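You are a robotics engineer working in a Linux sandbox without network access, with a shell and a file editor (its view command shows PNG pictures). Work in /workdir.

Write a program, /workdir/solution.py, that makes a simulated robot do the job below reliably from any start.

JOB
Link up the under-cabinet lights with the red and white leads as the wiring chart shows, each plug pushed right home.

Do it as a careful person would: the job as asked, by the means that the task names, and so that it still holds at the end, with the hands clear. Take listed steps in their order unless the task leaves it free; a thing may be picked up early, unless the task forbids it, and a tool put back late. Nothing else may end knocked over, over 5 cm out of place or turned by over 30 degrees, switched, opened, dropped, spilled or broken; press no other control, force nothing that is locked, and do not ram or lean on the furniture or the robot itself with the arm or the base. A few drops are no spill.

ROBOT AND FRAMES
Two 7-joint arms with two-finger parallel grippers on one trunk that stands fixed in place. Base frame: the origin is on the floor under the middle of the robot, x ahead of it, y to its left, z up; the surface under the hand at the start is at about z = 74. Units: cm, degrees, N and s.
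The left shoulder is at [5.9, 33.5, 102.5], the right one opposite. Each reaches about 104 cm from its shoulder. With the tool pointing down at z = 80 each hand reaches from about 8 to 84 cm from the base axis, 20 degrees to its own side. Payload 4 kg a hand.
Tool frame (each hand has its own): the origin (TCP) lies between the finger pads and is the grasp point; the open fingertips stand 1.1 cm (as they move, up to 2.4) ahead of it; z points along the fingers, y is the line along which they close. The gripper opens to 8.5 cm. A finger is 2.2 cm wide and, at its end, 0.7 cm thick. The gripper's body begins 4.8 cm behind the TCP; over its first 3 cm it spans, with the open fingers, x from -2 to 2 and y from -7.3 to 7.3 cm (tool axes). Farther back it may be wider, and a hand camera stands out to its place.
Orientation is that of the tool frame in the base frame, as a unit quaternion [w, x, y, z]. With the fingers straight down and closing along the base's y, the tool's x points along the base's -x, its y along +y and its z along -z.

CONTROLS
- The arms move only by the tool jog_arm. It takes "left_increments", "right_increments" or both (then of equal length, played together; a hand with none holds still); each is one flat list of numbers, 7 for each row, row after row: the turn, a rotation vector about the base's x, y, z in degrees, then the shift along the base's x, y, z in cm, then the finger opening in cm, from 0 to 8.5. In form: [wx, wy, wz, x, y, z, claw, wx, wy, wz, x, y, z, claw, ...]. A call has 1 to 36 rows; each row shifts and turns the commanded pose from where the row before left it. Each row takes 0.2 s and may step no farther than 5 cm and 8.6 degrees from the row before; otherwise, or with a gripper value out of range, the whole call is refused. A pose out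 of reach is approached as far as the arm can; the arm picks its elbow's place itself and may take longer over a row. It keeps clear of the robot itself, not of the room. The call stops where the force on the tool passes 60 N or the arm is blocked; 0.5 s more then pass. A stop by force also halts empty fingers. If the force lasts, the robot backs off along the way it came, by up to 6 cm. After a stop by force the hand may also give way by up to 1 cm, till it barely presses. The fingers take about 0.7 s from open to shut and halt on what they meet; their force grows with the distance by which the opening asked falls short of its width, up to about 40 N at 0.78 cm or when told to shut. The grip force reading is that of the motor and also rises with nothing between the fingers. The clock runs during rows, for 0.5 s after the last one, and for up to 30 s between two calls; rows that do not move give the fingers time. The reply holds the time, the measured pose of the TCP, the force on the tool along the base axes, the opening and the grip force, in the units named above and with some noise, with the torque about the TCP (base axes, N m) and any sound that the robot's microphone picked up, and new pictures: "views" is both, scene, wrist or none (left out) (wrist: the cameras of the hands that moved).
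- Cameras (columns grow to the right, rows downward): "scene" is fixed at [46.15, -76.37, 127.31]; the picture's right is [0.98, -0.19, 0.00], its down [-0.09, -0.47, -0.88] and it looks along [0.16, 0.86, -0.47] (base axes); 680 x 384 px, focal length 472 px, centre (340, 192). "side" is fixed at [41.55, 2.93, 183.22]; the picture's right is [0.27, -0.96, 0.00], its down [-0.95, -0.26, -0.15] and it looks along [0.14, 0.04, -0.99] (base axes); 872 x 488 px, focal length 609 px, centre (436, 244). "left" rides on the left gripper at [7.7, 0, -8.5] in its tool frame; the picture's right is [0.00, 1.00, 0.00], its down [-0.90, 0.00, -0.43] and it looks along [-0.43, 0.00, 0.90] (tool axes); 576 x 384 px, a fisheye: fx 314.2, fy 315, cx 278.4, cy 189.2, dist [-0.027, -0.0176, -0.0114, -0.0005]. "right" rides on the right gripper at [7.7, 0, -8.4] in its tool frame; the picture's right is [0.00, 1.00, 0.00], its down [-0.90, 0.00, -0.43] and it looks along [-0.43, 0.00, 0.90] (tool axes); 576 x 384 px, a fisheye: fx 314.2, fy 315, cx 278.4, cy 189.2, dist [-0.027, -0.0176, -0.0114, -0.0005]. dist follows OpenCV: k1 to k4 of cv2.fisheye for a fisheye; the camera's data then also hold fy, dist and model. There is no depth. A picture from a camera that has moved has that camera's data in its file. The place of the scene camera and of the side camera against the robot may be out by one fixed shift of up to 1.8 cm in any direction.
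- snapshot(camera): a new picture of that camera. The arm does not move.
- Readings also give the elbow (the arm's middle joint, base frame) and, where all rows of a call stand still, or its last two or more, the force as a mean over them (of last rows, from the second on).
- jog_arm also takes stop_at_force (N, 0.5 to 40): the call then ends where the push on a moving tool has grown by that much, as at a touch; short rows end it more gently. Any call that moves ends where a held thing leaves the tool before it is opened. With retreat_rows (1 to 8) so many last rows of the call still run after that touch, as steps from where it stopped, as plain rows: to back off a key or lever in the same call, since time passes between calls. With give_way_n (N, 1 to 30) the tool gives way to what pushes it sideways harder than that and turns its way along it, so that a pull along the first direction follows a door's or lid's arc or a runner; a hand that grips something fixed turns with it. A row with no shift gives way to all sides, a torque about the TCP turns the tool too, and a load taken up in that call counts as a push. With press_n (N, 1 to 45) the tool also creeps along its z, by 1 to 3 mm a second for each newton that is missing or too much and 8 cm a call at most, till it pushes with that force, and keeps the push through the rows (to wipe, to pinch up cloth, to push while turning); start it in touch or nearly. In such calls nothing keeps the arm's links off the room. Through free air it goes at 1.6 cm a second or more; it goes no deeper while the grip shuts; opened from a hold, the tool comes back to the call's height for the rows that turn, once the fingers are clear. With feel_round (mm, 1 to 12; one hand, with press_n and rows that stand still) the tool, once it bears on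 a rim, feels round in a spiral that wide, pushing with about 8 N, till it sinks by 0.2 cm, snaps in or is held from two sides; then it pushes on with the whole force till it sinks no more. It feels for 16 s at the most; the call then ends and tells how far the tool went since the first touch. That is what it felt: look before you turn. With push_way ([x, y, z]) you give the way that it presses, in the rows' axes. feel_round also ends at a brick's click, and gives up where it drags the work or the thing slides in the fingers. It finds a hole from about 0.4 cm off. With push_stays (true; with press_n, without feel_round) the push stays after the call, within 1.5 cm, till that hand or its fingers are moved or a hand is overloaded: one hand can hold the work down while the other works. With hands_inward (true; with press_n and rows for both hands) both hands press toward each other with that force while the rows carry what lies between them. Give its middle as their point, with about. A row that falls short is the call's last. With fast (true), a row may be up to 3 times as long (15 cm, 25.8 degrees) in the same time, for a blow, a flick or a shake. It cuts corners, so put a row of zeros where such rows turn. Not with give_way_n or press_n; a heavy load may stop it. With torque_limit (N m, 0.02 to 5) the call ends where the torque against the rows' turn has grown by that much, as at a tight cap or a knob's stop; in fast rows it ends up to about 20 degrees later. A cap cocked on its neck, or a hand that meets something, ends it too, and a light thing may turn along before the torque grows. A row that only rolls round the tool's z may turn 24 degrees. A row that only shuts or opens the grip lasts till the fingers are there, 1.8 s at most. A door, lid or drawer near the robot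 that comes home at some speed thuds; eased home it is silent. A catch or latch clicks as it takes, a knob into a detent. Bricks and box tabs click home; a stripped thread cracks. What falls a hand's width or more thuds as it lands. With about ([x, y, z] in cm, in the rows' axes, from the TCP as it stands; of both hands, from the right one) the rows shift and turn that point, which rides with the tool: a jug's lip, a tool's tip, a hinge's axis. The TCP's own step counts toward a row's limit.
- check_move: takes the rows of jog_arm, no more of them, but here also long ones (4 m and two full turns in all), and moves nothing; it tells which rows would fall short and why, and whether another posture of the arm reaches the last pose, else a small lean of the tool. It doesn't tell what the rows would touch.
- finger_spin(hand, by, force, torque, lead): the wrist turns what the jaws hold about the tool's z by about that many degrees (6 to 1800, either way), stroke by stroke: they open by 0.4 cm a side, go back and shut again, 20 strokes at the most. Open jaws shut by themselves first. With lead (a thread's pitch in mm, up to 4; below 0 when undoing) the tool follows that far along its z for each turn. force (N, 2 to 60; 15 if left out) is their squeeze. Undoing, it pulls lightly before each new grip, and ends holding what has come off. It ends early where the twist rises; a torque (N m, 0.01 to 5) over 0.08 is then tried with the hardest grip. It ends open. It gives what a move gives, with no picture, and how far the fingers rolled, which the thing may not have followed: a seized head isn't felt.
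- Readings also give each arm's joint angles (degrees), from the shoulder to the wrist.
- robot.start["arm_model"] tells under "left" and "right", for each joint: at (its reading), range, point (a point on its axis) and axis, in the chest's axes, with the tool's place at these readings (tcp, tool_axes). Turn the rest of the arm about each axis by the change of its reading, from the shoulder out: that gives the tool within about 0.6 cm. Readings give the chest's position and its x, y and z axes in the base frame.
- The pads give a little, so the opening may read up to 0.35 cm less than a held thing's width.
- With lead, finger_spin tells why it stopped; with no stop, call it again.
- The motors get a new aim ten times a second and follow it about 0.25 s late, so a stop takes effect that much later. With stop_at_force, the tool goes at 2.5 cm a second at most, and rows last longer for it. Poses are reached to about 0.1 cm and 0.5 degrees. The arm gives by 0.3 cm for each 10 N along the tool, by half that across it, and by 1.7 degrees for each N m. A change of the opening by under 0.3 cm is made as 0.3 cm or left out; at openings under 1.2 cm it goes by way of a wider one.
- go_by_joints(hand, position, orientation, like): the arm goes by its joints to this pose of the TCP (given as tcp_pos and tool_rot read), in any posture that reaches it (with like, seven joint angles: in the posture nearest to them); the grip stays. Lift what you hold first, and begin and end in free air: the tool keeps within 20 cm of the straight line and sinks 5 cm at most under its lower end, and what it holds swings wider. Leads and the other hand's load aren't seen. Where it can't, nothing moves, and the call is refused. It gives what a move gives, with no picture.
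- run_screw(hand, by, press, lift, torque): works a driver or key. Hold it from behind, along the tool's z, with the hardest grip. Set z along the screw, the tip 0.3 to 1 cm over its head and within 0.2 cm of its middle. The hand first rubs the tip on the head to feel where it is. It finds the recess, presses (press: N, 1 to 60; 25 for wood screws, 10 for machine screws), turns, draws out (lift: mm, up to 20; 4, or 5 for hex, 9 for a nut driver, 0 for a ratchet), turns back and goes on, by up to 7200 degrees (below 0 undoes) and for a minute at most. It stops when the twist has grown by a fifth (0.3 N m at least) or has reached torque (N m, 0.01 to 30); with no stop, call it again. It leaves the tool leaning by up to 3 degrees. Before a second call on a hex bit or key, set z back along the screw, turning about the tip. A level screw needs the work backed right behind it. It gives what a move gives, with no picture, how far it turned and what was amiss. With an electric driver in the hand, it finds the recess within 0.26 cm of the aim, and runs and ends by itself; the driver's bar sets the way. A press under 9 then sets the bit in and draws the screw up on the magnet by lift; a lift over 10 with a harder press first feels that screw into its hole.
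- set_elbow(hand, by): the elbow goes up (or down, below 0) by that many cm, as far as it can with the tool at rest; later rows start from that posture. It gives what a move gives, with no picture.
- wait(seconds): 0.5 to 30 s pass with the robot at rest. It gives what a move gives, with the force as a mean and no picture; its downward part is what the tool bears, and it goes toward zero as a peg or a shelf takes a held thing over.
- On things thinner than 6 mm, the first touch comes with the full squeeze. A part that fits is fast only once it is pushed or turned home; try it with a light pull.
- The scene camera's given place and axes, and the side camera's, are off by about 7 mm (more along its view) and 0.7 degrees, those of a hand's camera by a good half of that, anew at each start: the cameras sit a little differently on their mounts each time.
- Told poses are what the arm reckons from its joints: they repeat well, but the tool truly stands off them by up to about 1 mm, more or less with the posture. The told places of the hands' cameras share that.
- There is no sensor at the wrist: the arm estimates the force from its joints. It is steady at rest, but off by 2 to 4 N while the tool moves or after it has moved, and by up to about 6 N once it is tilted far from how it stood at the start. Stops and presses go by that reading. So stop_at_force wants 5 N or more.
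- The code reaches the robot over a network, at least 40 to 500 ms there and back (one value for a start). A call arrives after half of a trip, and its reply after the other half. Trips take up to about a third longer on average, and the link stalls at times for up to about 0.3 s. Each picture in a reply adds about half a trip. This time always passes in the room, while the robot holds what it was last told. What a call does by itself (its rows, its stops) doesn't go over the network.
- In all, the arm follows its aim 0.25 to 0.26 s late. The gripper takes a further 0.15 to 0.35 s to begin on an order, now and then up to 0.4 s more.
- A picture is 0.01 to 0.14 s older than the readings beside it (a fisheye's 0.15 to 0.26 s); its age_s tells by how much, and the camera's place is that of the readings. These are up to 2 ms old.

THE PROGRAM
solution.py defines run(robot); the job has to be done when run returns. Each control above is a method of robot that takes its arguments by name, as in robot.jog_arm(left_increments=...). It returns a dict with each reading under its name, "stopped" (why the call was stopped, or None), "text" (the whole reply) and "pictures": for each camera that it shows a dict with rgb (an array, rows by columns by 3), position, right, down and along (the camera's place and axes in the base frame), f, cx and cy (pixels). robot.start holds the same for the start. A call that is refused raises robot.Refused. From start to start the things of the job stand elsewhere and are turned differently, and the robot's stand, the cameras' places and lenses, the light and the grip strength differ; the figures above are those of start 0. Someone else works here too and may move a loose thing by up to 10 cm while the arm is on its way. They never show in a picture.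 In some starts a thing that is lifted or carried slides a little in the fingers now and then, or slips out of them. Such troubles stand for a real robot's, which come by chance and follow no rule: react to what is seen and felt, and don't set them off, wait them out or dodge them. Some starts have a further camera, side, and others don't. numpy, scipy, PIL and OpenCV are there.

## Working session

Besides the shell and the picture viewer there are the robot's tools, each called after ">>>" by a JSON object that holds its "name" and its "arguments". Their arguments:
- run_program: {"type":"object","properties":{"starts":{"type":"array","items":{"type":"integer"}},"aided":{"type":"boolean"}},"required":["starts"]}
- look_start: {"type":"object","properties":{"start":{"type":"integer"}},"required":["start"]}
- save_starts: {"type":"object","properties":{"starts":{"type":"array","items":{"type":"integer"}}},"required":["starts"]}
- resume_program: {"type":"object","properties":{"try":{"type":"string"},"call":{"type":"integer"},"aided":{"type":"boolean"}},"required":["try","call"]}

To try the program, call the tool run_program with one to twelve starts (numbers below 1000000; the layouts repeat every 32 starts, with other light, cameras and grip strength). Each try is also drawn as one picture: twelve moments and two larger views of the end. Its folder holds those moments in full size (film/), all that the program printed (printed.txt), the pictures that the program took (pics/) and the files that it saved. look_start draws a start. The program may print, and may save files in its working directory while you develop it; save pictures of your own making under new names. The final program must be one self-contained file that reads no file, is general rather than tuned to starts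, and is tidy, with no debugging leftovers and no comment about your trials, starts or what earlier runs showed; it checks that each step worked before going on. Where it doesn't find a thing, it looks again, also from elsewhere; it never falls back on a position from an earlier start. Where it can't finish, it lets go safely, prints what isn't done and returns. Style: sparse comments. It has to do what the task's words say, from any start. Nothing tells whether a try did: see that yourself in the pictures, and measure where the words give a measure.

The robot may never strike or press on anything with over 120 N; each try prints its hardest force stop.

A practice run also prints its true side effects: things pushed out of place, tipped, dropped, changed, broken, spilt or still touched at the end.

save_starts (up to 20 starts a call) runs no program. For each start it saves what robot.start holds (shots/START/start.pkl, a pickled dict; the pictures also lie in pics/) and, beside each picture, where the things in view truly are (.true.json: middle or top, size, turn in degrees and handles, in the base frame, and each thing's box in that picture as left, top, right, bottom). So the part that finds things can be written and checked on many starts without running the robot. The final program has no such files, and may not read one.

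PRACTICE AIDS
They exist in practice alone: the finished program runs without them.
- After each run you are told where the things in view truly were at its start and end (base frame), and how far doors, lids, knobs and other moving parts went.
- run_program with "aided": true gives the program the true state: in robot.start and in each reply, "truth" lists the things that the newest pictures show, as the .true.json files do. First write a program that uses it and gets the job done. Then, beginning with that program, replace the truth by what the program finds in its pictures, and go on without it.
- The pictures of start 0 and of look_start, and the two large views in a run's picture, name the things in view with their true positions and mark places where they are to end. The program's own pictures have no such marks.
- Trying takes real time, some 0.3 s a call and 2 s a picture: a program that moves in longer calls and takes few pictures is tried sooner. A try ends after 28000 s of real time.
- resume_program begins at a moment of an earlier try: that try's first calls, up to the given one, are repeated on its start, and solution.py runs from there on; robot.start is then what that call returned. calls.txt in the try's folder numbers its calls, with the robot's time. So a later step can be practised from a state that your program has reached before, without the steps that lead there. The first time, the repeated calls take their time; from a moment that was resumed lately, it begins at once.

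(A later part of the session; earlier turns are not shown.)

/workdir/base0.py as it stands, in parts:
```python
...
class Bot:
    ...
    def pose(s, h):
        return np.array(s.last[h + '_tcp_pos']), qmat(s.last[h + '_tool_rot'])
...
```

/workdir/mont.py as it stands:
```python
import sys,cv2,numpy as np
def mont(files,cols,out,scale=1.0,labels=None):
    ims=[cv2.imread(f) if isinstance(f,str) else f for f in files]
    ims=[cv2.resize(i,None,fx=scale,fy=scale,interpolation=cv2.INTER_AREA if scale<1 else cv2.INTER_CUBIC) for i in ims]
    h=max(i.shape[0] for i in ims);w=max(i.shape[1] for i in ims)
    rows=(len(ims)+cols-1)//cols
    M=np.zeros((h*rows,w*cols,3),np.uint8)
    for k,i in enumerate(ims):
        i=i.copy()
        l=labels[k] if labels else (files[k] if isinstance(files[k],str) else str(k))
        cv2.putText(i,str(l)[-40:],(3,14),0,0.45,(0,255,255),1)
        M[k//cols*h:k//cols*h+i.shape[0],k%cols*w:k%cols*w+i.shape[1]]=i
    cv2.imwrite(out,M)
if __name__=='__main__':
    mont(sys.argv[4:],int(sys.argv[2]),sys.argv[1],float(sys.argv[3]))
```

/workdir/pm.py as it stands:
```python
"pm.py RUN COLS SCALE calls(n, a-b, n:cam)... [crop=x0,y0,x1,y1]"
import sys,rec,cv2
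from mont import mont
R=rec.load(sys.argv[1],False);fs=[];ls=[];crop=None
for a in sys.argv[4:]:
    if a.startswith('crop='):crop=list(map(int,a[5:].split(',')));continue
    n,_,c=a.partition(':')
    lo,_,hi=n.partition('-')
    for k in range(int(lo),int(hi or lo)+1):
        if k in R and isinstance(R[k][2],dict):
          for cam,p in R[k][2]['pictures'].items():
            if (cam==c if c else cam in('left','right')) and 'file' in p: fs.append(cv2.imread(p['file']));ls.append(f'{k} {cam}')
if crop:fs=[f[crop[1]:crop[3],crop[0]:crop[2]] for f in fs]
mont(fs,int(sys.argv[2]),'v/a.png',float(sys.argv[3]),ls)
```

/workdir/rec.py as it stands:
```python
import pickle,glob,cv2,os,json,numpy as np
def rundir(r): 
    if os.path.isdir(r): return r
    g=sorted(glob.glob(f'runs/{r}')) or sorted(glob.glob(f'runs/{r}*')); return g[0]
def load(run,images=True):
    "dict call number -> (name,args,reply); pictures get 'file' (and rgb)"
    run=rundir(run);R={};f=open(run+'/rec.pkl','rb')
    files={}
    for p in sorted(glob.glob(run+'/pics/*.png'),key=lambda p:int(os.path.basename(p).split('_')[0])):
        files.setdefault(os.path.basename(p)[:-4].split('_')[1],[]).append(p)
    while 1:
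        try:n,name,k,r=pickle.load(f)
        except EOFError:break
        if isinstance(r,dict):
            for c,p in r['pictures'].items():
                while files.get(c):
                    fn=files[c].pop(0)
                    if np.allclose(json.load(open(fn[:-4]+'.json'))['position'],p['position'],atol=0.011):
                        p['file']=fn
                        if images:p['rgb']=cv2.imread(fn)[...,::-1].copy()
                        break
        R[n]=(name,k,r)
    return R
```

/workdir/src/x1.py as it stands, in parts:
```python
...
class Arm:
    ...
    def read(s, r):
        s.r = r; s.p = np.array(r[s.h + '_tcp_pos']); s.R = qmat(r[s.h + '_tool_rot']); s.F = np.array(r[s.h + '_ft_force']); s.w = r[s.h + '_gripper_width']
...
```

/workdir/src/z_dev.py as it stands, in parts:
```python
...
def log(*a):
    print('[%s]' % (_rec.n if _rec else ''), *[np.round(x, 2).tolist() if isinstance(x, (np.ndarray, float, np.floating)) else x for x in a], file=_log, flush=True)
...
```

```bash
cd /workdir; R=$(ls -d runs/* | tail -1); echo $R; python3 - $R <<'E'
import sys,re
L=open(sys.argv[1]+'/log.txt').read().split('\n')[18:]
k=0
for l in L:
    k=0 if '=====' in l else k+1
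    if k in (1,2,3,4,6,7,8) : continue
    l=re.sub(r"'name': 'barrel plug', |'size': \[.*?\], |, 'foot_top_z': \[.*?\]|(left|right) go \[.*?\] |; the commanded pose[^'\"]*|\{'(stop_at|press).*","",l).replace(', ',',')
    print(l[:210])
E
```

```text
runs/006_start0
[18] ===== driver OUT step 0 0
[22] err [-0.03,-0.1,0.0] rerr [-0.06,0.04,-0.01] F [0.1,1.2,1.1] w 1.27 40.0 [] 
[26] err [-0.08,-0.07,-0.02] rerr [-0.05,-0.06,0.38] F [-1.2,1.5,0.7] w 1.27 39.8 [] 
[27] err [-0.18,0.08,0.0] rerr [0.17,-0.05,0.52] F [-2.9,0.5,0.6] w 1.27 39.5 [] 
[28] err [-0.53,0.08,0.01] rerr [0.18,0.41,0.4] F [-12.2,1.0,3.1] w 1.27 39.6 [] 
[29] err [-0.75,0.11,0.04] rerr [0.32,0.86,0.19] F [-16.7,1.5,5.4] w 1.27 39.9 [] 
[30] err [-0.71,0.1,0.03] rerr [0.31,0.75,0.3] F [-12.5,3.1,6.7] w 1.27 40.2 ['heard: snap'] 
[31] err [-0.98,0.12,0.03] rerr [0.23,0.98,-0.05] F [-17.8,2.9,7.9] w 1.27 39.8 [] 
[32] err [-1.27,0.12,0.04] rerr [0.34,1.22,-0.04] F [-24.3,3.4,9.8] w 1.27 39.5 [] 
[33] err [-1.56,0.12,0.05] rerr [0.34,1.56,-0.04] F [-29.3,2.7,11.8] w 1.27 39.7 [] 
[34] err [-1.56,0.12,0.06] rerr [0.34,1.67,-0.04] F [-29.1,2.6,11.9] w 1.27 39.4 [] 
[34] [{'centre': [71.3,39.5,78.1],'yaw': -90.0,'tilt': 89}]
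[35] err [0.0,0.0,0.0] rerr [0.0,0.0,0.0] F [0.3,1.3,1.2] w 2.81 0.1 [] 
[36] err [1.52,-0.19,-0.03] rerr [-0.12,-1.49,0.1] F [1.3,0.6,-0.5] w 2.81 0.1 [] 
[36] [{'centre': [71.3,39.5,78.1],'yaw': -90.0,'tilt': 89}]
[36] ===== sensor IN press 0 0
[40] err [1.47,0.1,1.04] rerr [1.39,-2.06,0.54] F [-0.2,-1.1,2.1] w 0.0 30.1 ['stops so far: 1,the hardest at 60 N','stopped in row 1 (left hand): the force on the tool passed its limit at 60 N (the readings ar
[44] err [-0.05,-0.05,-0.01] rerr [-0.0,0.07,-0.08] F [-1.6,1.7,-2.0] w 0.0 31.8 ['stops so far: 1,the hardest at 60 N'] 
[45] err [-0.35,0.01,-0.02] rerr [0.01,0.52,-0.19] F [-8.5,0.3,2.9] w 0.0 31.9 ['stops so far: 1,the hardest at 60 N'] 
[46] err [-0.27,0.03,0.03] rerr [0.24,2.13,-0.17] F [-29.9,2.5,9.8] w 0.0 32.3 ['stops so far: 1,the hardest at 60 N'] 
[47] err [0.0,0.0,0.0] rerr [0.0,0.0,0.0] F [-30.0,2.6,9.8] w 0.0 32.5 ['stops so far: 1,the hardest at 60 N'] 
[47] []
[48] err [0.01,-0.02,-0.1] rerr [0.0,0.23,0.0] F [0.1,1.4,1.8] w 2.81 0.0 ['stops so far: 1,the hardest at 60 N'] 
[49] err [1.35,-0.04,-0.08] rerr [-0.15,-2.18,0.33] F [1.5,0.6,-0.1] w 2.81 0.1 ['stops so far: 1,the hardest at 60 N'] 
[49] []
[49] ===== sensor OUT step 0.3 0
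[53] err [1.42,0.07,0.11] rerr [-1.12,-1.92,0.34] F [1.0,2.3,2.7] w 1.32 40.0 ['stops so far: 1,the hardest at 60 N'] 
[57] err [0.64,0.04,0.03] rerr [-0.14,-0.97,0.14] F [-14.0,3.9,4.9] w 1.32 39.4 ['stops so far: 1,the hardest at 60 N'] 
[58] err [-0.02,0.03,0.06] rerr [-0.14,-0.06,0.14] F [-29.4,4.7,11.0] w 1.32 39.2 ['stops so far: 1,the hardest at 60 N'] 
[59] err [-0.6,0.03,0.03] rerr [0.2,0.98,0.17] F [-33.5,0.6,13.6] w 1.32 39.9 ['stops so far: 1,the hardest at 60 N'] 
[60] err [-0.97,0.03,0.05] rerr [0.33,1.67,0.07] F [-35.4,-2.3,14.9] w 1.32 39.8 ['stops so far: 1,the hardest at 60 N'] 
[61] err [-1.26,0.02,0.05] rerr [0.44,2.02,0.08] F [-35.7,-3.1,16.2] w 1.32 39.7 ['stops so far: 1,the hardest at 60 N'] 
[62] err [-1.52,0.02,0.1] rerr [0.45,2.48,-0.03] F [-37.0,-4.6,17.2] w 1.32 39.3 ['stops so far: 1,the hardest at 60 N'] 
[63] err [-1.8,0.02,0.12] rerr [0.68,3.05,-0.01] F [-37.6,-5.9,17.7] w 1.32 39.8 ['stops so far: 1,the hardest at 60 N'] 
[64] err [-2.08,0.01,0.12] rerr [0.92,3.63,-0.1] F [-38.3,-8.1,18.2] w 1.32 39.7 ['stops so far: 1,the hardest at 60 N'] 
[65] err [-2.08,0.01,0.12] rerr [1.04,3.63,-0.08] F [-38.3,-8.2,18.2] w 1.32 40.3 ['stops so far: 1,the hardest at 60 N'] 
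[65] [{'centre': [70.4,31.4,78.3],'yaw': -90.0,'tilt': 83}]
[66] err [-0.01,0.59,-0.13] rerr [0.44,-0.0,0.26] F [-34.8,-1.7,15.7] w 2.92 2.7 ['stops so far: 1,the hardest at 60 N'] 
[67] err [0.96,-0.2,-5.85] rerr [-2.07,1.15,0.09] F [-1.1,0.6,0.4] w 2.76 0.1 ['stops so far: 2,the hardest at 60 N','stopped in row 6 (left hand): the arm was blocked (hand on something outside)'] 
[67] []
[67] ===== dimmer IN press 0 0.3
[71] err [-0.37,0.18,1.41] rerr [1.01,2.0,13.8] F [-1.7,0.3,-0.6] w 0.0 32.0 ['stops so far: 2,the hardest at 60 N'] 
[75] err [-0.38,0.26,1.37] rerr [-1.54,1.82,13.5] F [-0.6,1.2,0.0] w 0.0 32.3 ['stops so far: 2,the hardest at 60 N'] 
[76] err [-0.38,0.3,1.37] rerr [-1.54,1.82,13.5] F [0.3,0.7,-0.3] w 0.0 31.9 ['stops so far: 2,the hardest at 60 N'] 
[77] err [7.61,0.28,1.41] rerr [-1.54,1.82,13.5] F [0.4,0.7,1.1] w 0.0 32.1 ['stops so far: 2,the hardest at 60 N'] 
[78] err [-0.01,0.02,-0.01] rerr [0.0,0.0,0.0] F [0.5,0.7,1.2] w 0.0 31.7 ['stops so far: 2,the hardest at 60 N'] 
[78] []
[79] err [0.0,0.0,0.01] rerr [0.0,0.0,0.0] F [0.4,0.8,1.1] w 2.81 0.0 ['stops so far: 2,the hardest at 60 N'] 
[80] err [-0.01,0.01,0.01] rerr [0.0,0.0,0.0] F [-0.4,0.4,-0.4] w 2.81 0.1 ['stops so far: 2,the hardest at 60 N'] 
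[80] []
[80] ===== light A force 0 -0.3
[84] err [-0.02,-0.01,0.03] rerr [0.2,-0.34,0.26] F [1.3,2.2,0.3] w 1.27 39.5 ['stops so far: 2,the hardest at 60 N'] 
[88] err [-0.06,0.02,0.01] rerr [0.08,-0.17,0.28] F [-0.5,0.6,-0.3] w 1.27 39.6 ['stops so far: 2,the hardest at 60 N'] 
[89] err [-2.76,-0.09,0.06] rerr [0.45,1.56,-0.03] F [-4.8,2.4,2.0] w 1.27 39.4 ['stops so far: 2,the hardest at 60 N',"stopped in row 12 (left hand): the force on the tool changed by as much as was asked's lin
[90] err [0.0,-0.01,-0.05] rerr [0.0,0.0,0.0] F [-4.1,2.1,1.5] w 1.27 40.1 ['stops so far: 2,the hardest at 60 N'] 
[91] err [0.0,-0.01,-0.05] rerr [0.0,0.0,0.0] F [-4.1,2.0,1.6] w 1.27 39.5 ['stops so far: 2,the hardest at 60 N'] 
[91] [{'centre': [70.4,14.7,77.8],'yaw': -90.0,'tilt': 88}]
[92] err [0.09,0.02,-0.03] rerr [0.0,0.0,0.0] F [0.3,1.0,0.3] w 2.81 0.0 ['stops so far: 2,the hardest at 60 N'] 
[93] err [0.07,0.02,0.02] rerr [0.0,0.0,0.0] F [0.3,1.9,1.4] w 2.81 0.1 ['stops so far: 2,the hardest at 60 N'] 
[93] []
[93] ===== splitter 1 force 0 0
[97] err [-0.0,-0.05,-0.03] rerr [-0.2,-0.13,0.19] F [-1.0,-1.6,0.9] w 3.04 0.0 ['stops so far: 2,the hardest at 60 N'] 
[101] err [-0.03,-0.04,-0.03] rerr [0.01,-0.06,-0.19] F [-1.0,-0.8,1.2] w 1.27 39.9 ['stops so far: 2,the hardest at 60 N'] 
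[102] err [-0.03,-0.06,-0.01] rerr [0.01,-0.06,-0.19] F [-1.1,-0.9,1.1] w 1.27 39.9 ['stops so far: 2,the hardest at 60 N'] 
[103] err [-1.87,0.02,0.03] rerr [-0.13,0.64,0.02] F [-3.8,-0.5,1.8] w 1.27 39.8 ['heard: snap','stops so far: 2,the hardest at 60 N',"stopped in row 19 (right hand): the force on the tool changed by as much as
[104] err [-0.02,0.0,-0.02] rerr [0.0,-0.46,0.0] F [-3.5,0.3,1.0] w 1.27 39.9 ['stops so far: 2,the hardest at 60 N'] 
[105] err [-0.02,-0.01,-0.02] rerr [0.0,-0.46,0.0] F [-3.6,0.3,1.0] w 1.27 39.9 ['stops so far: 2,the hardest at 60 N'] 
[105] [{'centre': [71.4,0.4,78.1],'yaw': -90.0,'tilt': 90}]
[106] err [0.05,-0.08,0.01] rerr [-0.13,-0.47,0.1] F [-1.8,-1.7,1.9] w 2.76 0.0 ['stops so far: 2,the hardest at 60 N'] 
[107] err [0.08,-0.1,0.01] rerr [-0.13,-0.47,0.1] F [-1.9,-1.8,1.3] w 2.76 0.0 ['stops so far: 2,the hardest at 60 N'] 
[107] [{'centre': [71.4,0.4,78.1],'yaw': -90.0,'tilt': 90}]
[107] ===== light B step 0 0
[111] err [0.11,-0.04,0.03] rerr [-0.17,-0.26,0.18] F [-1.8,-0.8,1.0] w 1.32 39.8 ['stops so far: 2,the hardest at 60 N'] 
[115] err [0.06,-0.1,-0.02] rerr [0.1,-0.4,0.05] F [-0.7,0.3,0.5] w 1.32 40.0 ['stops so far: 2,the hardest at 60 N'] 
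[116] err [-0.11,0.0,-0.01] rerr [0.1,-0.17,0.05] F [-6.1,-0.9,1.7] w 1.32 39.3 ['stops so far: 2,the hardest at 60 N'] 
[117] err [-0.28,-0.02,0.02] rerr [-0.01,0.07,0.04] F [-10.3,-3.3,3.3] w 1.32 39.7 ['stops so far: 2,the hardest at 60 N'] 
[118] err [-0.46,-0.01,0.01] rerr [-0.11,0.29,-0.09] F [-14.6,-5.2,4.2] w 1.32 40.3 ['heard: snap','stops so far: 2,the hardest at 60 N'] 
[119] err [-0.75,0.0,0.01] rerr [-0.34,0.52,-0.11] F [-21.2,-7.3,6.0] w 1.27 39.7 ['stops so far: 2,the hardest at 60 N'] 
[120] err [-1.04,0.01,0.02] rerr [-0.47,0.86,-0.01] F [-25.3,-9.6,7.3] w 1.27 39.6 ['stops so far: 2,the hardest at 60 N'] 
[121] err [-1.33,0.02,0.03] rerr [-0.58,1.09,-0.02] F [-31.0,-11.0,8.5] w 1.27 39.4 ['stops so far: 2,the hardest at 60 N'] 
[122] err [-1.62,0.03,0.05] rerr [-0.82,1.56,0.07] F [-32.7,-9.3,9.4] w 1.27 39.6 ['stops so far: 2,the hardest at 60 N'] 
[123] err [-1.62,0.03,0.05] rerr [-0.82,1.56,0.07] F [-32.6,-9.2,9.5] w 1.27 40.2 ['stops so far: 2,the hardest at 60 N'] 
[123] [{'centre': [71.4,6.8,78.1],'yaw': -90.0,'tilt': 88}]
[124] err [0.0,-0.01,0.01] rerr [0.0,0.0,0.0] F [-2.7,-0.5,0.7] w 2.81 0.1 ['stops so far: 2,the hardest at 60 N'] 
[125] err [1.72,-0.05,-0.03] rerr [0.82,-1.85,-0.14] F [-1.9,-1.0,0.6] w 2.81 0.1 ['stops so far: 2,the hardest at 60 N'] 
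[125] [{'centre': [71.4,6.8,78.2],'yaw': -90.0,'tilt': 88}]
[125] ===== splitter 2 step -0.45 0
[129] err [1.65,-0.04,-0.07] rerr [-0.32,-1.8,-0.1] F [-0.5,0.2,1.3] w 1.32 39.9 ['stops so far: 2,the hardest at 60 N'] 
[133] err [0.28,-0.11,-0.06] rerr [0.24,-0.05,-0.17] F [-28.9,-9.2,9.5] w 1.32 39.6 ['stops so far: 2,the hardest at 60 N'] 
[134] err [-0.34,-0.11,-0.02] rerr [-0.24,0.86,0.01] F [-33.4,-7.5,10.9] w 1.32 39.8 ['stops so far: 2,the hardest at 60 N'] 
[135] err [-0.91,-0.11,0.0] rerr [-0.47,1.79,-0.01] F [-35.8,-4.7,12.6] w 1.32 39.7 ['stops so far: 2,the hardest at 60 N'] 
[136] err [-1.29,-0.1,0.01] rerr [-0.71,2.24,0.08] F [-36.2,-3.1,13.1] w 1.32 39.8 ['stops so far: 2,the hardest at 60 N'] 
[137] err [-1.56,-0.12,0.02] rerr [-0.94,2.71,0.05] F [-37.6,-1.6,14.3] w 1.32 39.9 ['stops so far: 2,the hardest at 60 N'] 
[138] err [-1.84,-0.11,0.03] rerr [-1.18,3.17,0.14] F [-37.8,-0.8,15.0] w 1.32 39.4 ['stops so far: 2,the hardest at 60 N'] 
[139] err [-2.13,-0.11,0.04] rerr [-1.29,3.62,0.13] F [-38.9,0.9,15.5] w 1.32 39.3 ['stops so far: 2,the hardest at 60 N'] 
[140] err [-2.41,-0.24,0.14] rerr [-1.51,4.2,-0.01] F [-6.0,-4.2,5.7] w 1.32 39.3 ['stops so far: 3,the hardest at 60 N','stopped in row 6 (right hand): the arm was blocked (hand on something outside)'] 
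[141] err [0.0,0.0,0.0] rerr [-0.11,-0.0,-0.01] F [-5.4,-4.0,5.1] w 1.27 39.8 ['stops so far: 3,the hardest at 60 N'] 
[141] [{'centre': [70.5,-3.2,78.3],'yaw': -90.0,'tilt': 85}]
[142] err [-0.01,0.0,0.01] rerr [0.0,0.0,0.0] F [-1.0,-1.3,1.1] w 2.81 0.1 ['stops so far: 3,the hardest at 60 N'] 
[143] err [0.08,0.12,-0.17] rerr [0.0,0.0,0.0] F [-0.7,-1.0,0.8] w 2.76 0.0 ['stops so far: 3,the hardest at 60 N'] 
[143] []
[143] ===== splitter 3 press 0 0
[147] err [0.02,0.03,1.01] rerr [0.04,0.14,0.19] F [-10.5,-6.3,17.7] w 0.0 30.1 ['stops so far: 3,the hardest at 60 N'] 
[151] err [-0.06,-0.01,-0.02] rerr [0.01,0.07,-0.19] F [-2.6,-0.1,-0.7] w 0.0 31.9 ['stops so far: 3,the hardest at 60 N'] 
[152] err [-0.02,-0.05,-0.07] rerr [0.01,0.07,-0.19] F [-1.8,-0.2,1.3] w 0.0 32.1 ['stops so far: 3,the hardest at 60 N'] 
[153] err [1.07,-0.06,-0.08] rerr [-0.57,2.13,-0.14] F [-29.0,-6.4,9.0] w 0.0 32.3 ['stops so far: 3,the hardest at 60 N'] 
[154] err [0.0,0.0,0.0] rerr [0.0,0.0,0.0] F [-29.0,-6.6,8.9] w 0.0 32.1 ['stops so far: 3,the hardest at 60 N'] 
[154] []
[155] err [0.0,0.02,-0.12] rerr [-0.11,0.11,-0.01] F [-0.7,-0.6,0.8] w 2.81 0.1 ['stops so far: 3,the hardest at 60 N'] 
[156] err [1.46,0.05,0.04] rerr [0.57,-1.95,0.06] F [-0.2,-1.7,0.8] w 2.81 0.1 ['stops so far: 3,the hardest at 60 N'] 
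[156] []
[156] ===== light C press 0 0
[160] err [1.18,-0.11,1.08] rerr [-0.67,-1.89,-0.23] F [-12.5,-6.9,16.6] w 0.0 29.8 ['stops so far: 3,the hardest at 60 N'] 
[164] err [-0.0,-0.04,-0.11] rerr [-0.11,-0.06,-0.09] F [-0.7,-1.8,1.3] w 0.0 32.5 ['stops so far: 3,the hardest at 60 N'] 
[165] err [-0.05,-0.04,-0.09] rerr [-0.11,-0.06,-0.09] F [-1.1,-1.1,1.6] w 0.0 32.3 ['stops so far: 3,the hardest at 60 N'] 
[166] err [7.98,-0.01,0.05] rerr [-0.13,0.07,0.02] F [-4.5,-1.4,4.6] w 0.0 32.5 ['stops so far: 3,the hardest at 60 N'] 
[167] err [0.0,0.0,0.0] rerr [0.0,0.0,0.0] F [-4.3,-1.4,4.3] w 0.0 32.2 ['stops so far: 3,the hardest at 60 N'] 
[167] []
[168] err [0.03,0.03,-0.02] rerr [0.11,0.0,0.01] F [-2.2,0.9,3.0] w 2.81 0.1 ['stops so far: 3,the hardest at 60 N'] 
[169] err [0.04,-0.01,-0.13] rerr [0.0,0.0,0.0] F [-1.6,-1.3,-0.4] w 2.81 0.1 ['stops so far: 3,the hardest at 60 N'] 
[169] []
[169] ===== splitter 4 force 0 0
[173] err [0.41,0.36,1.36] rerr [0.79,-0.88,-0.11] F [-2.7,0.7,16.1] w 0.0 30.1 ['stops so far: 3,the hardest at 60 N'] 
[177] err [-0.07,-0.02,-0.04] rerr [0.23,0.07,-0.05] F [-1.2,-0.9,-0.4] w 0.0 29.3 ['stops so far: 3,the hardest at 60 N'] 
[178] err [-0.01,-0.01,0.01] rerr [0.23,-0.06,-0.05] F [-0.2,-0.9,2.1] w 0.0 29.6 ['stops so far: 3,the hardest at 60 N'] 
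[179] err [-0.01,-0.03,0.01] rerr [0.23,-0.06,-0.05] F [-0.1,-0.9,2.1] w 0.0 29.5 ['stops so far: 3,the hardest at 60 N'] 
[180] err [-0.01,-0.03,0.01] rerr [0.23,-0.06,-0.05] F [-0.1,-1.0,2.0] w 0.0 29.3 ['stops so far: 3,the hardest at 60 N'] 
[180] []
[181] err [0.03,0.03,-0.01] rerr [-0.1,0.13,-0.13] F [-2.1,-1.5,1.8] w 2.81 0.1 ['stops so far: 3,the hardest at 60 N'] 
[182] err [0.03,0.03,0.01] rerr [0.0,0.0,0.0] F [-1.4,-0.4,2.7] w 2.81 0.0 ['stops so far: 3,the hardest at 60 N'] 
[182] []
[182] ===== light D force 0 0
[186] err [0.01,0.02,-0.03] rerr [-0.13,-0.08,0.24] F [-2.1,-0.3,-0.8] w 1.27 39.8 ['stops so far: 3,the hardest at 60 N'] 
[190] err [-0.06,0.08,-0.02] rerr [-0.22,-0.06,-0.22] F [-1.3,1.0,0.5] w 1.27 39.9 ['stops so far: 3,the hardest at 60 N'] 
[191] err [-1.91,0.01,-0.01] rerr [-0.68,0.86,-0.15] F [-5.2,-1.7,2.2] w 1.27 39.7 ['heard: snap','stops so far: 3,the hardest at 60 N',"stopped in row 19 (right hand): the force on the tool changed by as much 
[192] err [-0.02,-0.03,-0.03] rerr [0.43,-0.68,0.28] F [-4.9,-1.9,2.4] w 1.27 39.4 ['stops so far: 3,the hardest at 60 N'] 
[193] err [-0.02,-0.03,-0.03] rerr [0.43,-0.68,0.28] F [-5.0,-1.9,2.5] w 1.27 39.8 ['stops so far: 3,the hardest at 60 N'] 
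[193] [{'centre': [71.4,-28.4,78.1],'yaw': -90.0,'tilt': 90}]
[194] err [0.13,0.1,0.02] rerr [0.0,0.0,0.0] F [-2.2,-0.6,1.6] w 2.81 0.1 ['stops so far: 3,the hardest at 60 N'] 
[195] err [0.1,0.06,0.03] rerr [0.01,-0.24,-0.11] F [-0.5,-0.7,0.8] w 2.76 0.0 ['stops so far: 3,the hardest at 60 N'] 
[195] [{'centre': [71.4,-28.3,78.1],'yaw': -91.0,'tilt': 90}]
[195] ===== dimmer OUT force 0 0
[199] err [-0.13,-0.14,0.91] rerr [-0.52,0.24,-0.19] F [-4.8,-0.1,17.0] w 3.19 2.1 ['stops so far: 3,the hardest at 60 N'] 
[203] err [-0.01,0.08,-0.02] rerr [-0.23,0.18,-0.1] F [0.2,-0.1,-0.4] w 0.0 31.8 ['stops so far: 3,the hardest at 60 N'] 
[204] err [-0.02,0.04,-0.03] rerr [-0.23,0.18,-0.1] F [-0.1,1.5,0.9] w 0.0 32.2 ['stops so far: 3,the hardest at 60 N'] 
[205] err [-1.29,0.02,-0.02] rerr [0.14,1.9,-0.29] F [-5.0,4.2,0.8] w 0.0 32.0 ['stops so far: 3,the hardest at 60 N',"stopped in row 21 (left hand): the force on the tool changed by as much as was asked's line
[206] err [0.0,0.0,0.0] rerr [0.0,0.0,0.0] F [-5.1,4.1,0.6] w 0.0 32.4 ['stops so far: 3,the hardest at 60 N'] 
[207] err [0.0,0.0,0.0] rerr [0.0,0.0,0.0] F [-5.1,4.0,0.6] w 0.0 32.2 ['stops so far: 3,the hardest at 60 N'] 
[207] []
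[208] err [-0.01,0.03,-0.02] rerr [-0.11,-0.11,-0.01] F [-1.9,1.3,-1.0] w 2.81 0.1 ['stops so far: 3,the hardest at 60 N'] 
[209] err [0.07,0.03,0.03] rerr [-0.11,-0.23,-0.01] F [0.8,1.6,-1.2] w 2.81 0.0 ['stops so far: 3,the hardest at 60 N'] 
[209] []
[209] ===== splitter IN force 0 0
[213] err [0.31,0.18,0.88] rerr [0.35,-0.59,0.3] F [-0.4,4.8,17.3] w 1.27 40.3 ['stops so far: 3,the hardest at 60 N'] 
[217] err [0.12,0.06,0.04] rerr [-0.16,-0.15,0.12] F [-0.1,2.0,0.1] w 1.32 40.0 ['stops so far: 3,the hardest at 60 N'] 
[218] err [-1.11,-0.07,0.1] rerr [-0.04,-0.15,0.15] F [1.1,0.3,0.4] w 0.0 32.1 ['stops so far: 3,the hardest at 60 N','stopped in row 13 (left hand): the held thing left the tool'] 
[219] err [0.01,0.01,0.0] rerr [-0.11,-0.11,-0.02] F [1.6,0.3,0.1] w 0.0 33.1 ['stops so far: 3,the hardest at 60 N'] 
[220] err [0.0,0.0,0.01] rerr [-0.11,-0.11,-0.02] F [1.6,0.3,0.0] w 0.0 31.9 ['stops so far: 3,the hardest at 60 N'] 
[220] []
[221] err [0.01,0.01,-0.01] rerr [0.0,0.0,0.0] F [0.7,1.1,-0.7] w 2.81 0.1 ['stops so far: 3,the hardest at 60 N'] 
[222] err [0.06,-0.02,-0.07] rerr [0.0,0.0,0.0] F [0.2,0.9,-0.6] w 2.81 0.1 ['stops so far: 3,the hardest at 60 N'] 
[222] []
[223] err [-0.01,0.02,-0.05] rerr [-0.11,-0.23,0.0] F [-0.8,0.6,-0.4] w 8.52 0.1 ['stops so far: 3,the hardest at 60 N'] 
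```

```bash
cd /workdir
python3 pm.py 006 3 1 36:side 49:side 93:side 107:side 125:side 143:side 195:side 209:side 223:side crop=180,40,760,380
```

```text
Traceback (most recent call last):
  File "/workdir/pm.py", line 14, in <module>
    mont(fs,int(sys.argv[2]),'v/a.png',float(sys.argv[3]),ls)
    ~~~~^^^^^^^^^^^^^^^^^^^^^^^^^^^^^^^^^^^^^^^^^^^^^^^^^^^^^
  File "/workdir/mont.py", line 5, in mont
    h=max(i.shape[0] for i in ims);w=max(i.shape[1] for i in ims)
ValueError: max() iterable argument is empty
```

View /workdir/v/a.png

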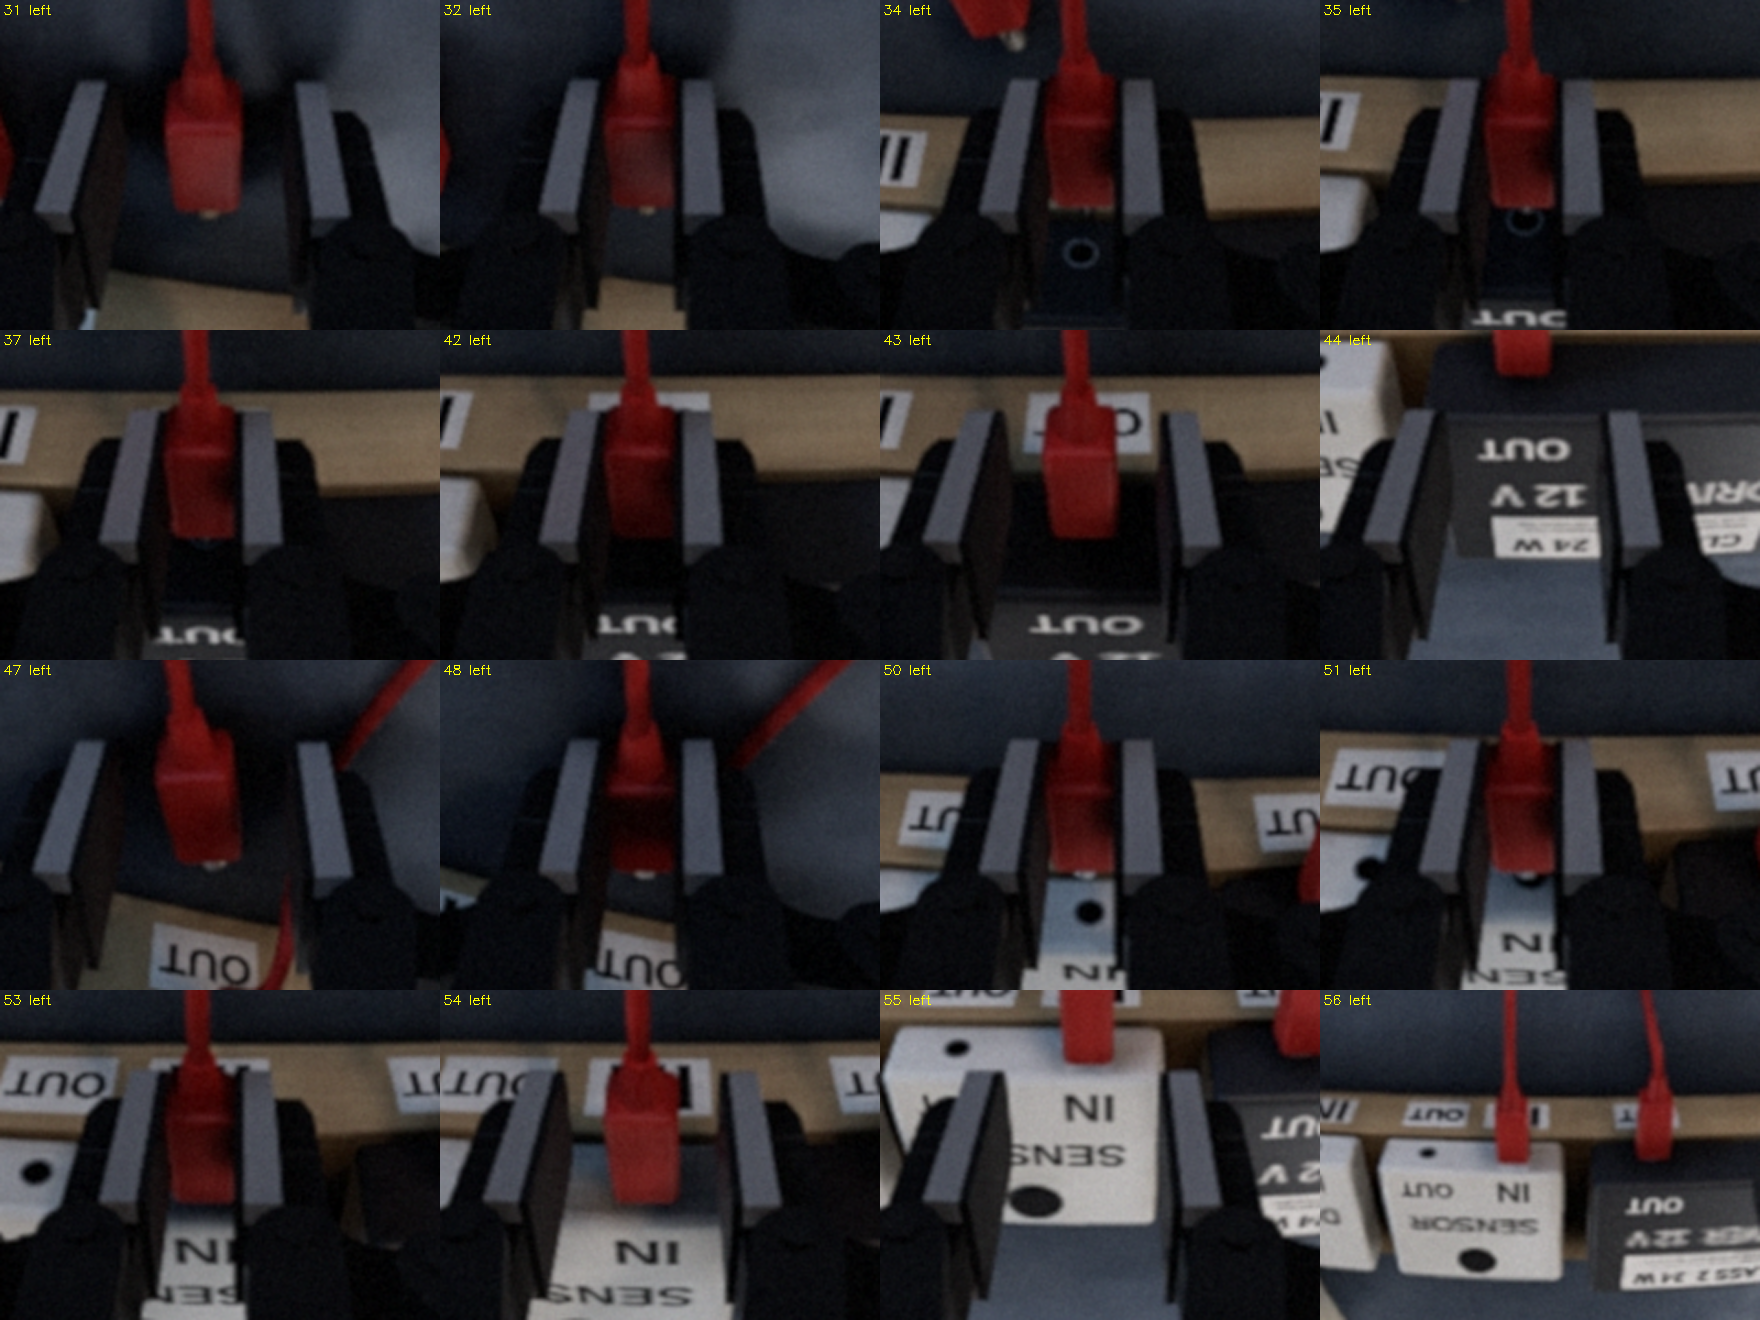

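```bash
cd /workdir && rm v/a.png; ls runs/006_start0/film | head -20; python3 -c "
import cv2;print(cv2.imread('runs/006_start0/film.png').shape)"; python3 pm.py 006 4 0.8 36 49 80 93 107 125 126 144 157 170 196 210
```

```text
00_0s.png
01_37s.png
02_61s.png
03_96s.png
04_138s.png
05_172s.png
06_229s.png
07_272s.png
08_355s.png
09_447s.png
10_479s.png
11_488s.png
(1000, 1280, 3)
```

View /workdir/v/a.png

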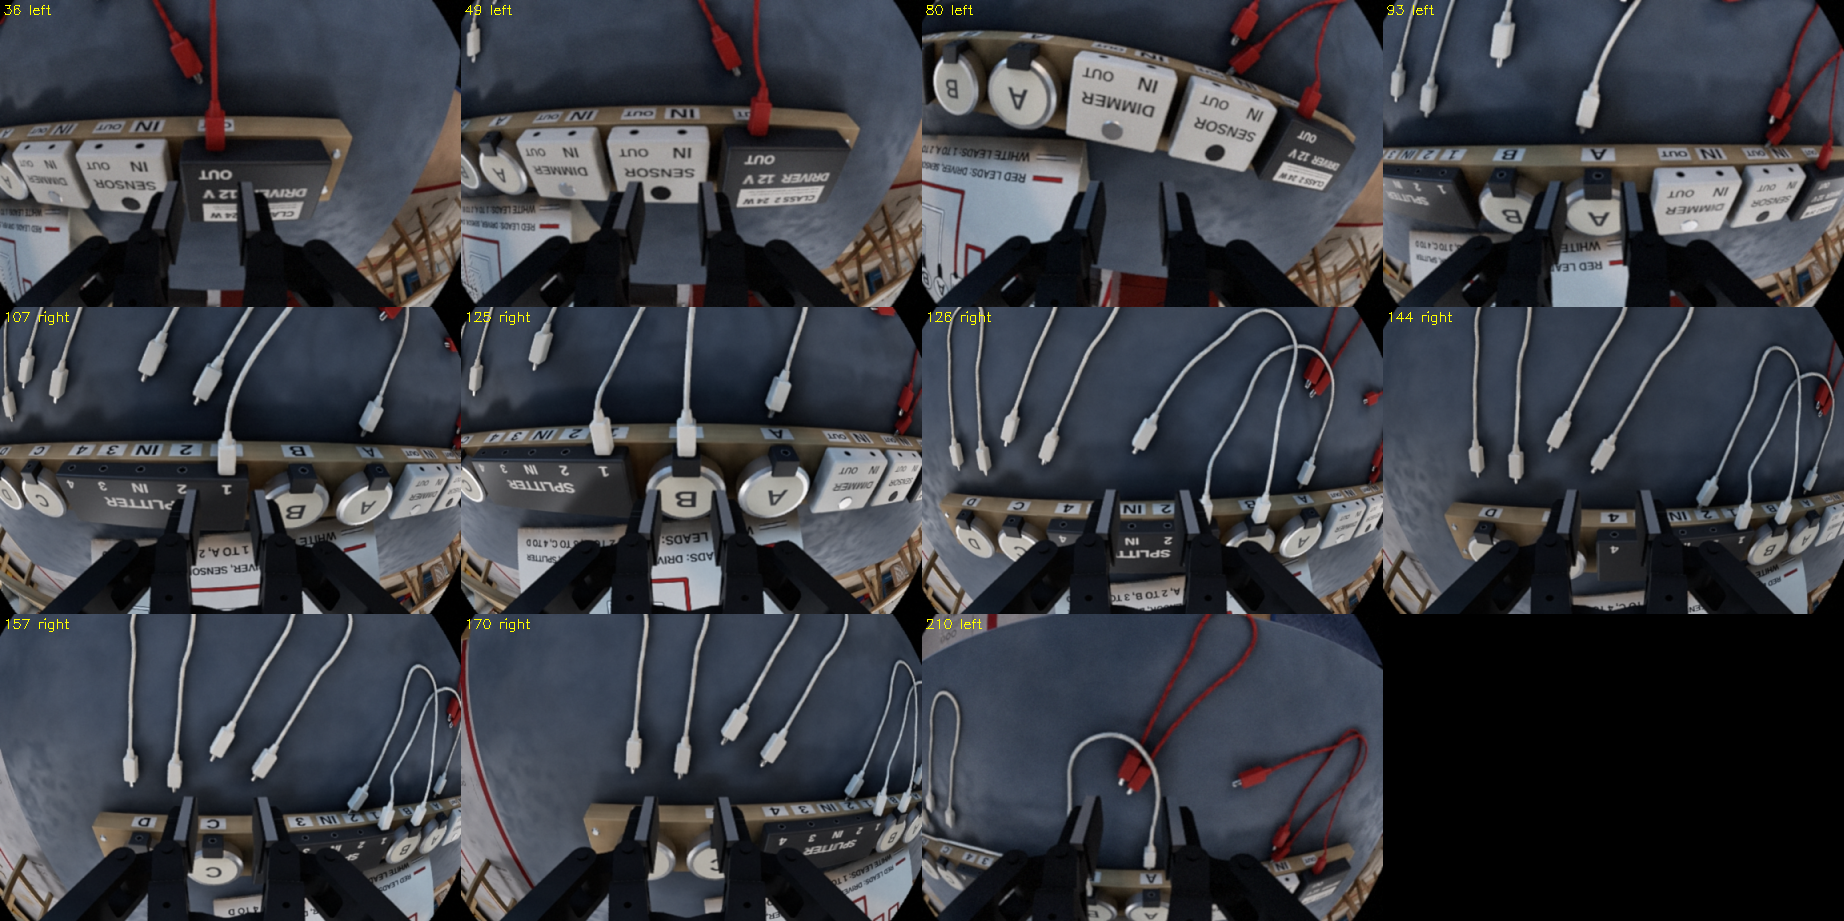

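View /workdir/runs/006_start0/film.png

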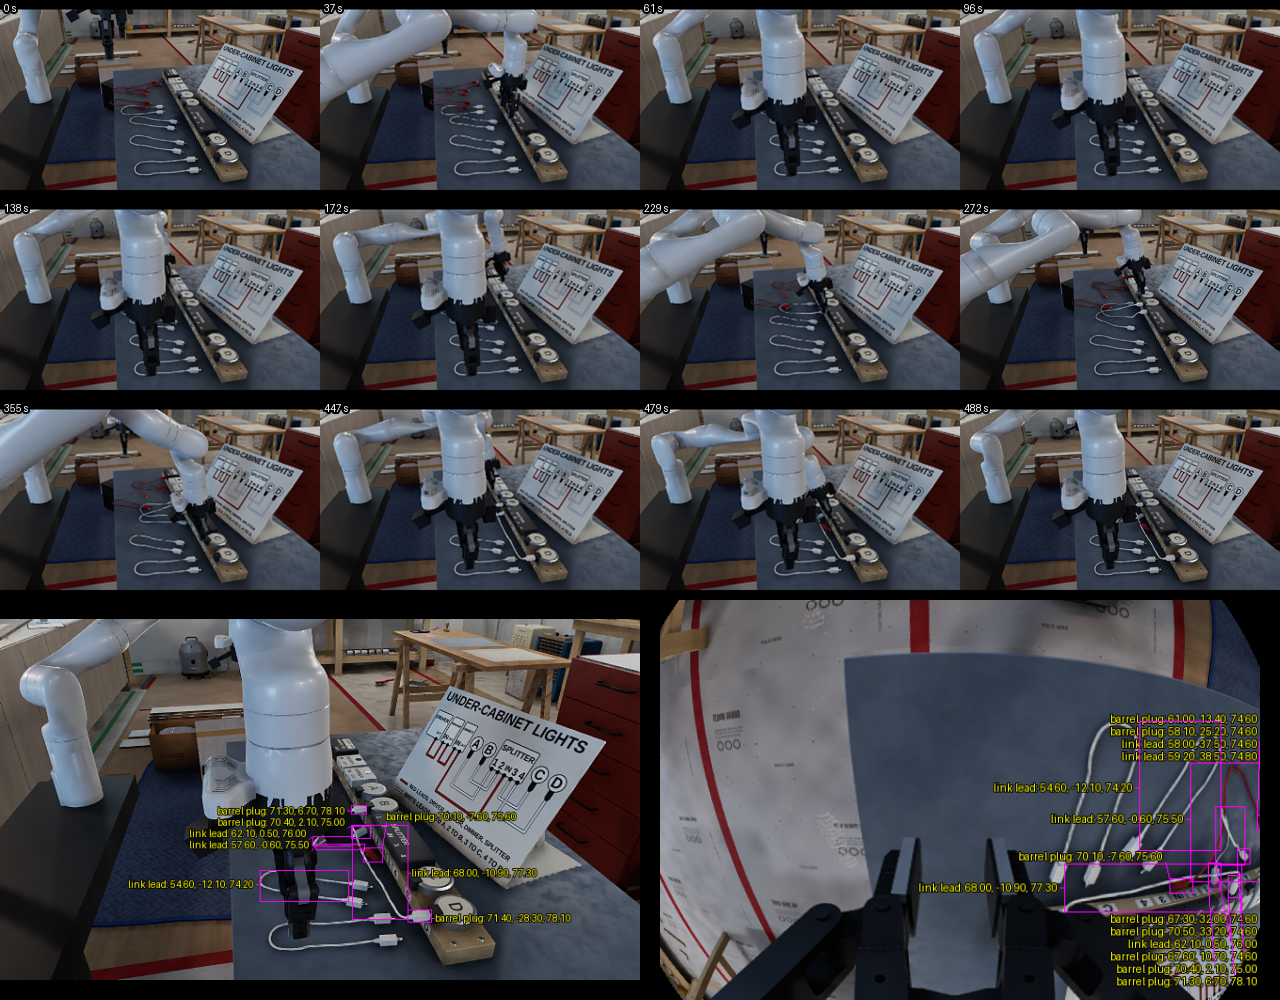

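```bash
cd /workdir && python3 - <<'E'
import rec,numpy as np
R=rec.load('006',False)
last=None
for n,(name,k,r) in R.items():
    if n>100 and 'truth' in r and r['pictures']:
        t=[t for t in r['truth'] if t['name']=='barrel plug' and np.linalg.norm(np.array(t['centre'])-[71,0.4,77])<4]
        s=[(x['centre'],x['yaw'],x['tilt']) for x in t]
        if s!=last:print(n,s)
        last=s
    h=[l for l in r['text'].split('\n') if l.startswith('heard')]
    if h:print(n,h)
print(R[218][2].keys())
E
python3 pm.py 006 4 0.8 197 198 202 210 211 212 215 217 222
```

```text
30 ['heard: snap']
101 [([68.4, 0.3, 78.1], -90.0, 90)]
103 ['heard: snap']
105 [([71.4, 0.4, 78.1], -90.0, 90)]
112 [([71.3, 0.4, 78.0], -90.0, 94)]
118 ['heard: snap']
123 [([71.3, 0.4, 78.0], -90.0, 93)]
132 [([71.3, 0.4, 78.0], -90.0, 93), ([70.2, -2.9, 78.0], -91.0, 90)]
141 [([71.3, 0.4, 78.0], -90.0, 93), ([70.5, -3.2, 78.3], -90.0, 85)]
143 [([71.3, 0.4, 78.0], -90.0, 93)]
148 [([71.2, 0.4, 77.9], -90.0, 97), ([70.4, -2.7, 74.6], -111.0, 90)]
161 [([71.1, 0.5, 77.9], -88.0, 96), ([70.2, -2.6, 74.6], -111.0, 90)]
174 [([70.9, 0.6, 77.8], -84.0, 98), ([70.2, -2.6, 74.6], -109.0, 90)]
185 ['heard: pop']
187 [([70.8, 1.0, 77.1], -45.0, 116)]
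191 ['heard: snap']
214 [([70.8, 1.0, 77.0], -43.0, 118)]
216 [([70.3, 1.9, 75.0], 11.0, 107)]
220 [([70.4, 2.1, 75.0], 14.0, 105)]
dict_keys(['stopped', 'text', 'time', 'left_tcp_pos', 'left_tool_rot', 'left_ft_force', 'left_wrist_torque', 'left_gripper_width', 'left_grip_force', 'left_joint angles', 'left_elbow', 'right_tcp_pos', 'right_tool_rot', 'right_ft_force', 'right_wrist_torque', 'right_gripper_width', 'right_grip_force', 'right_joint angles', 'right_elbow', "left joints allow a turn about the tool's z of", 'chest position', 'chest axes', 'stops so far', 'stopped in row 13 (left hand)', 'truth', 'pictures'])
```

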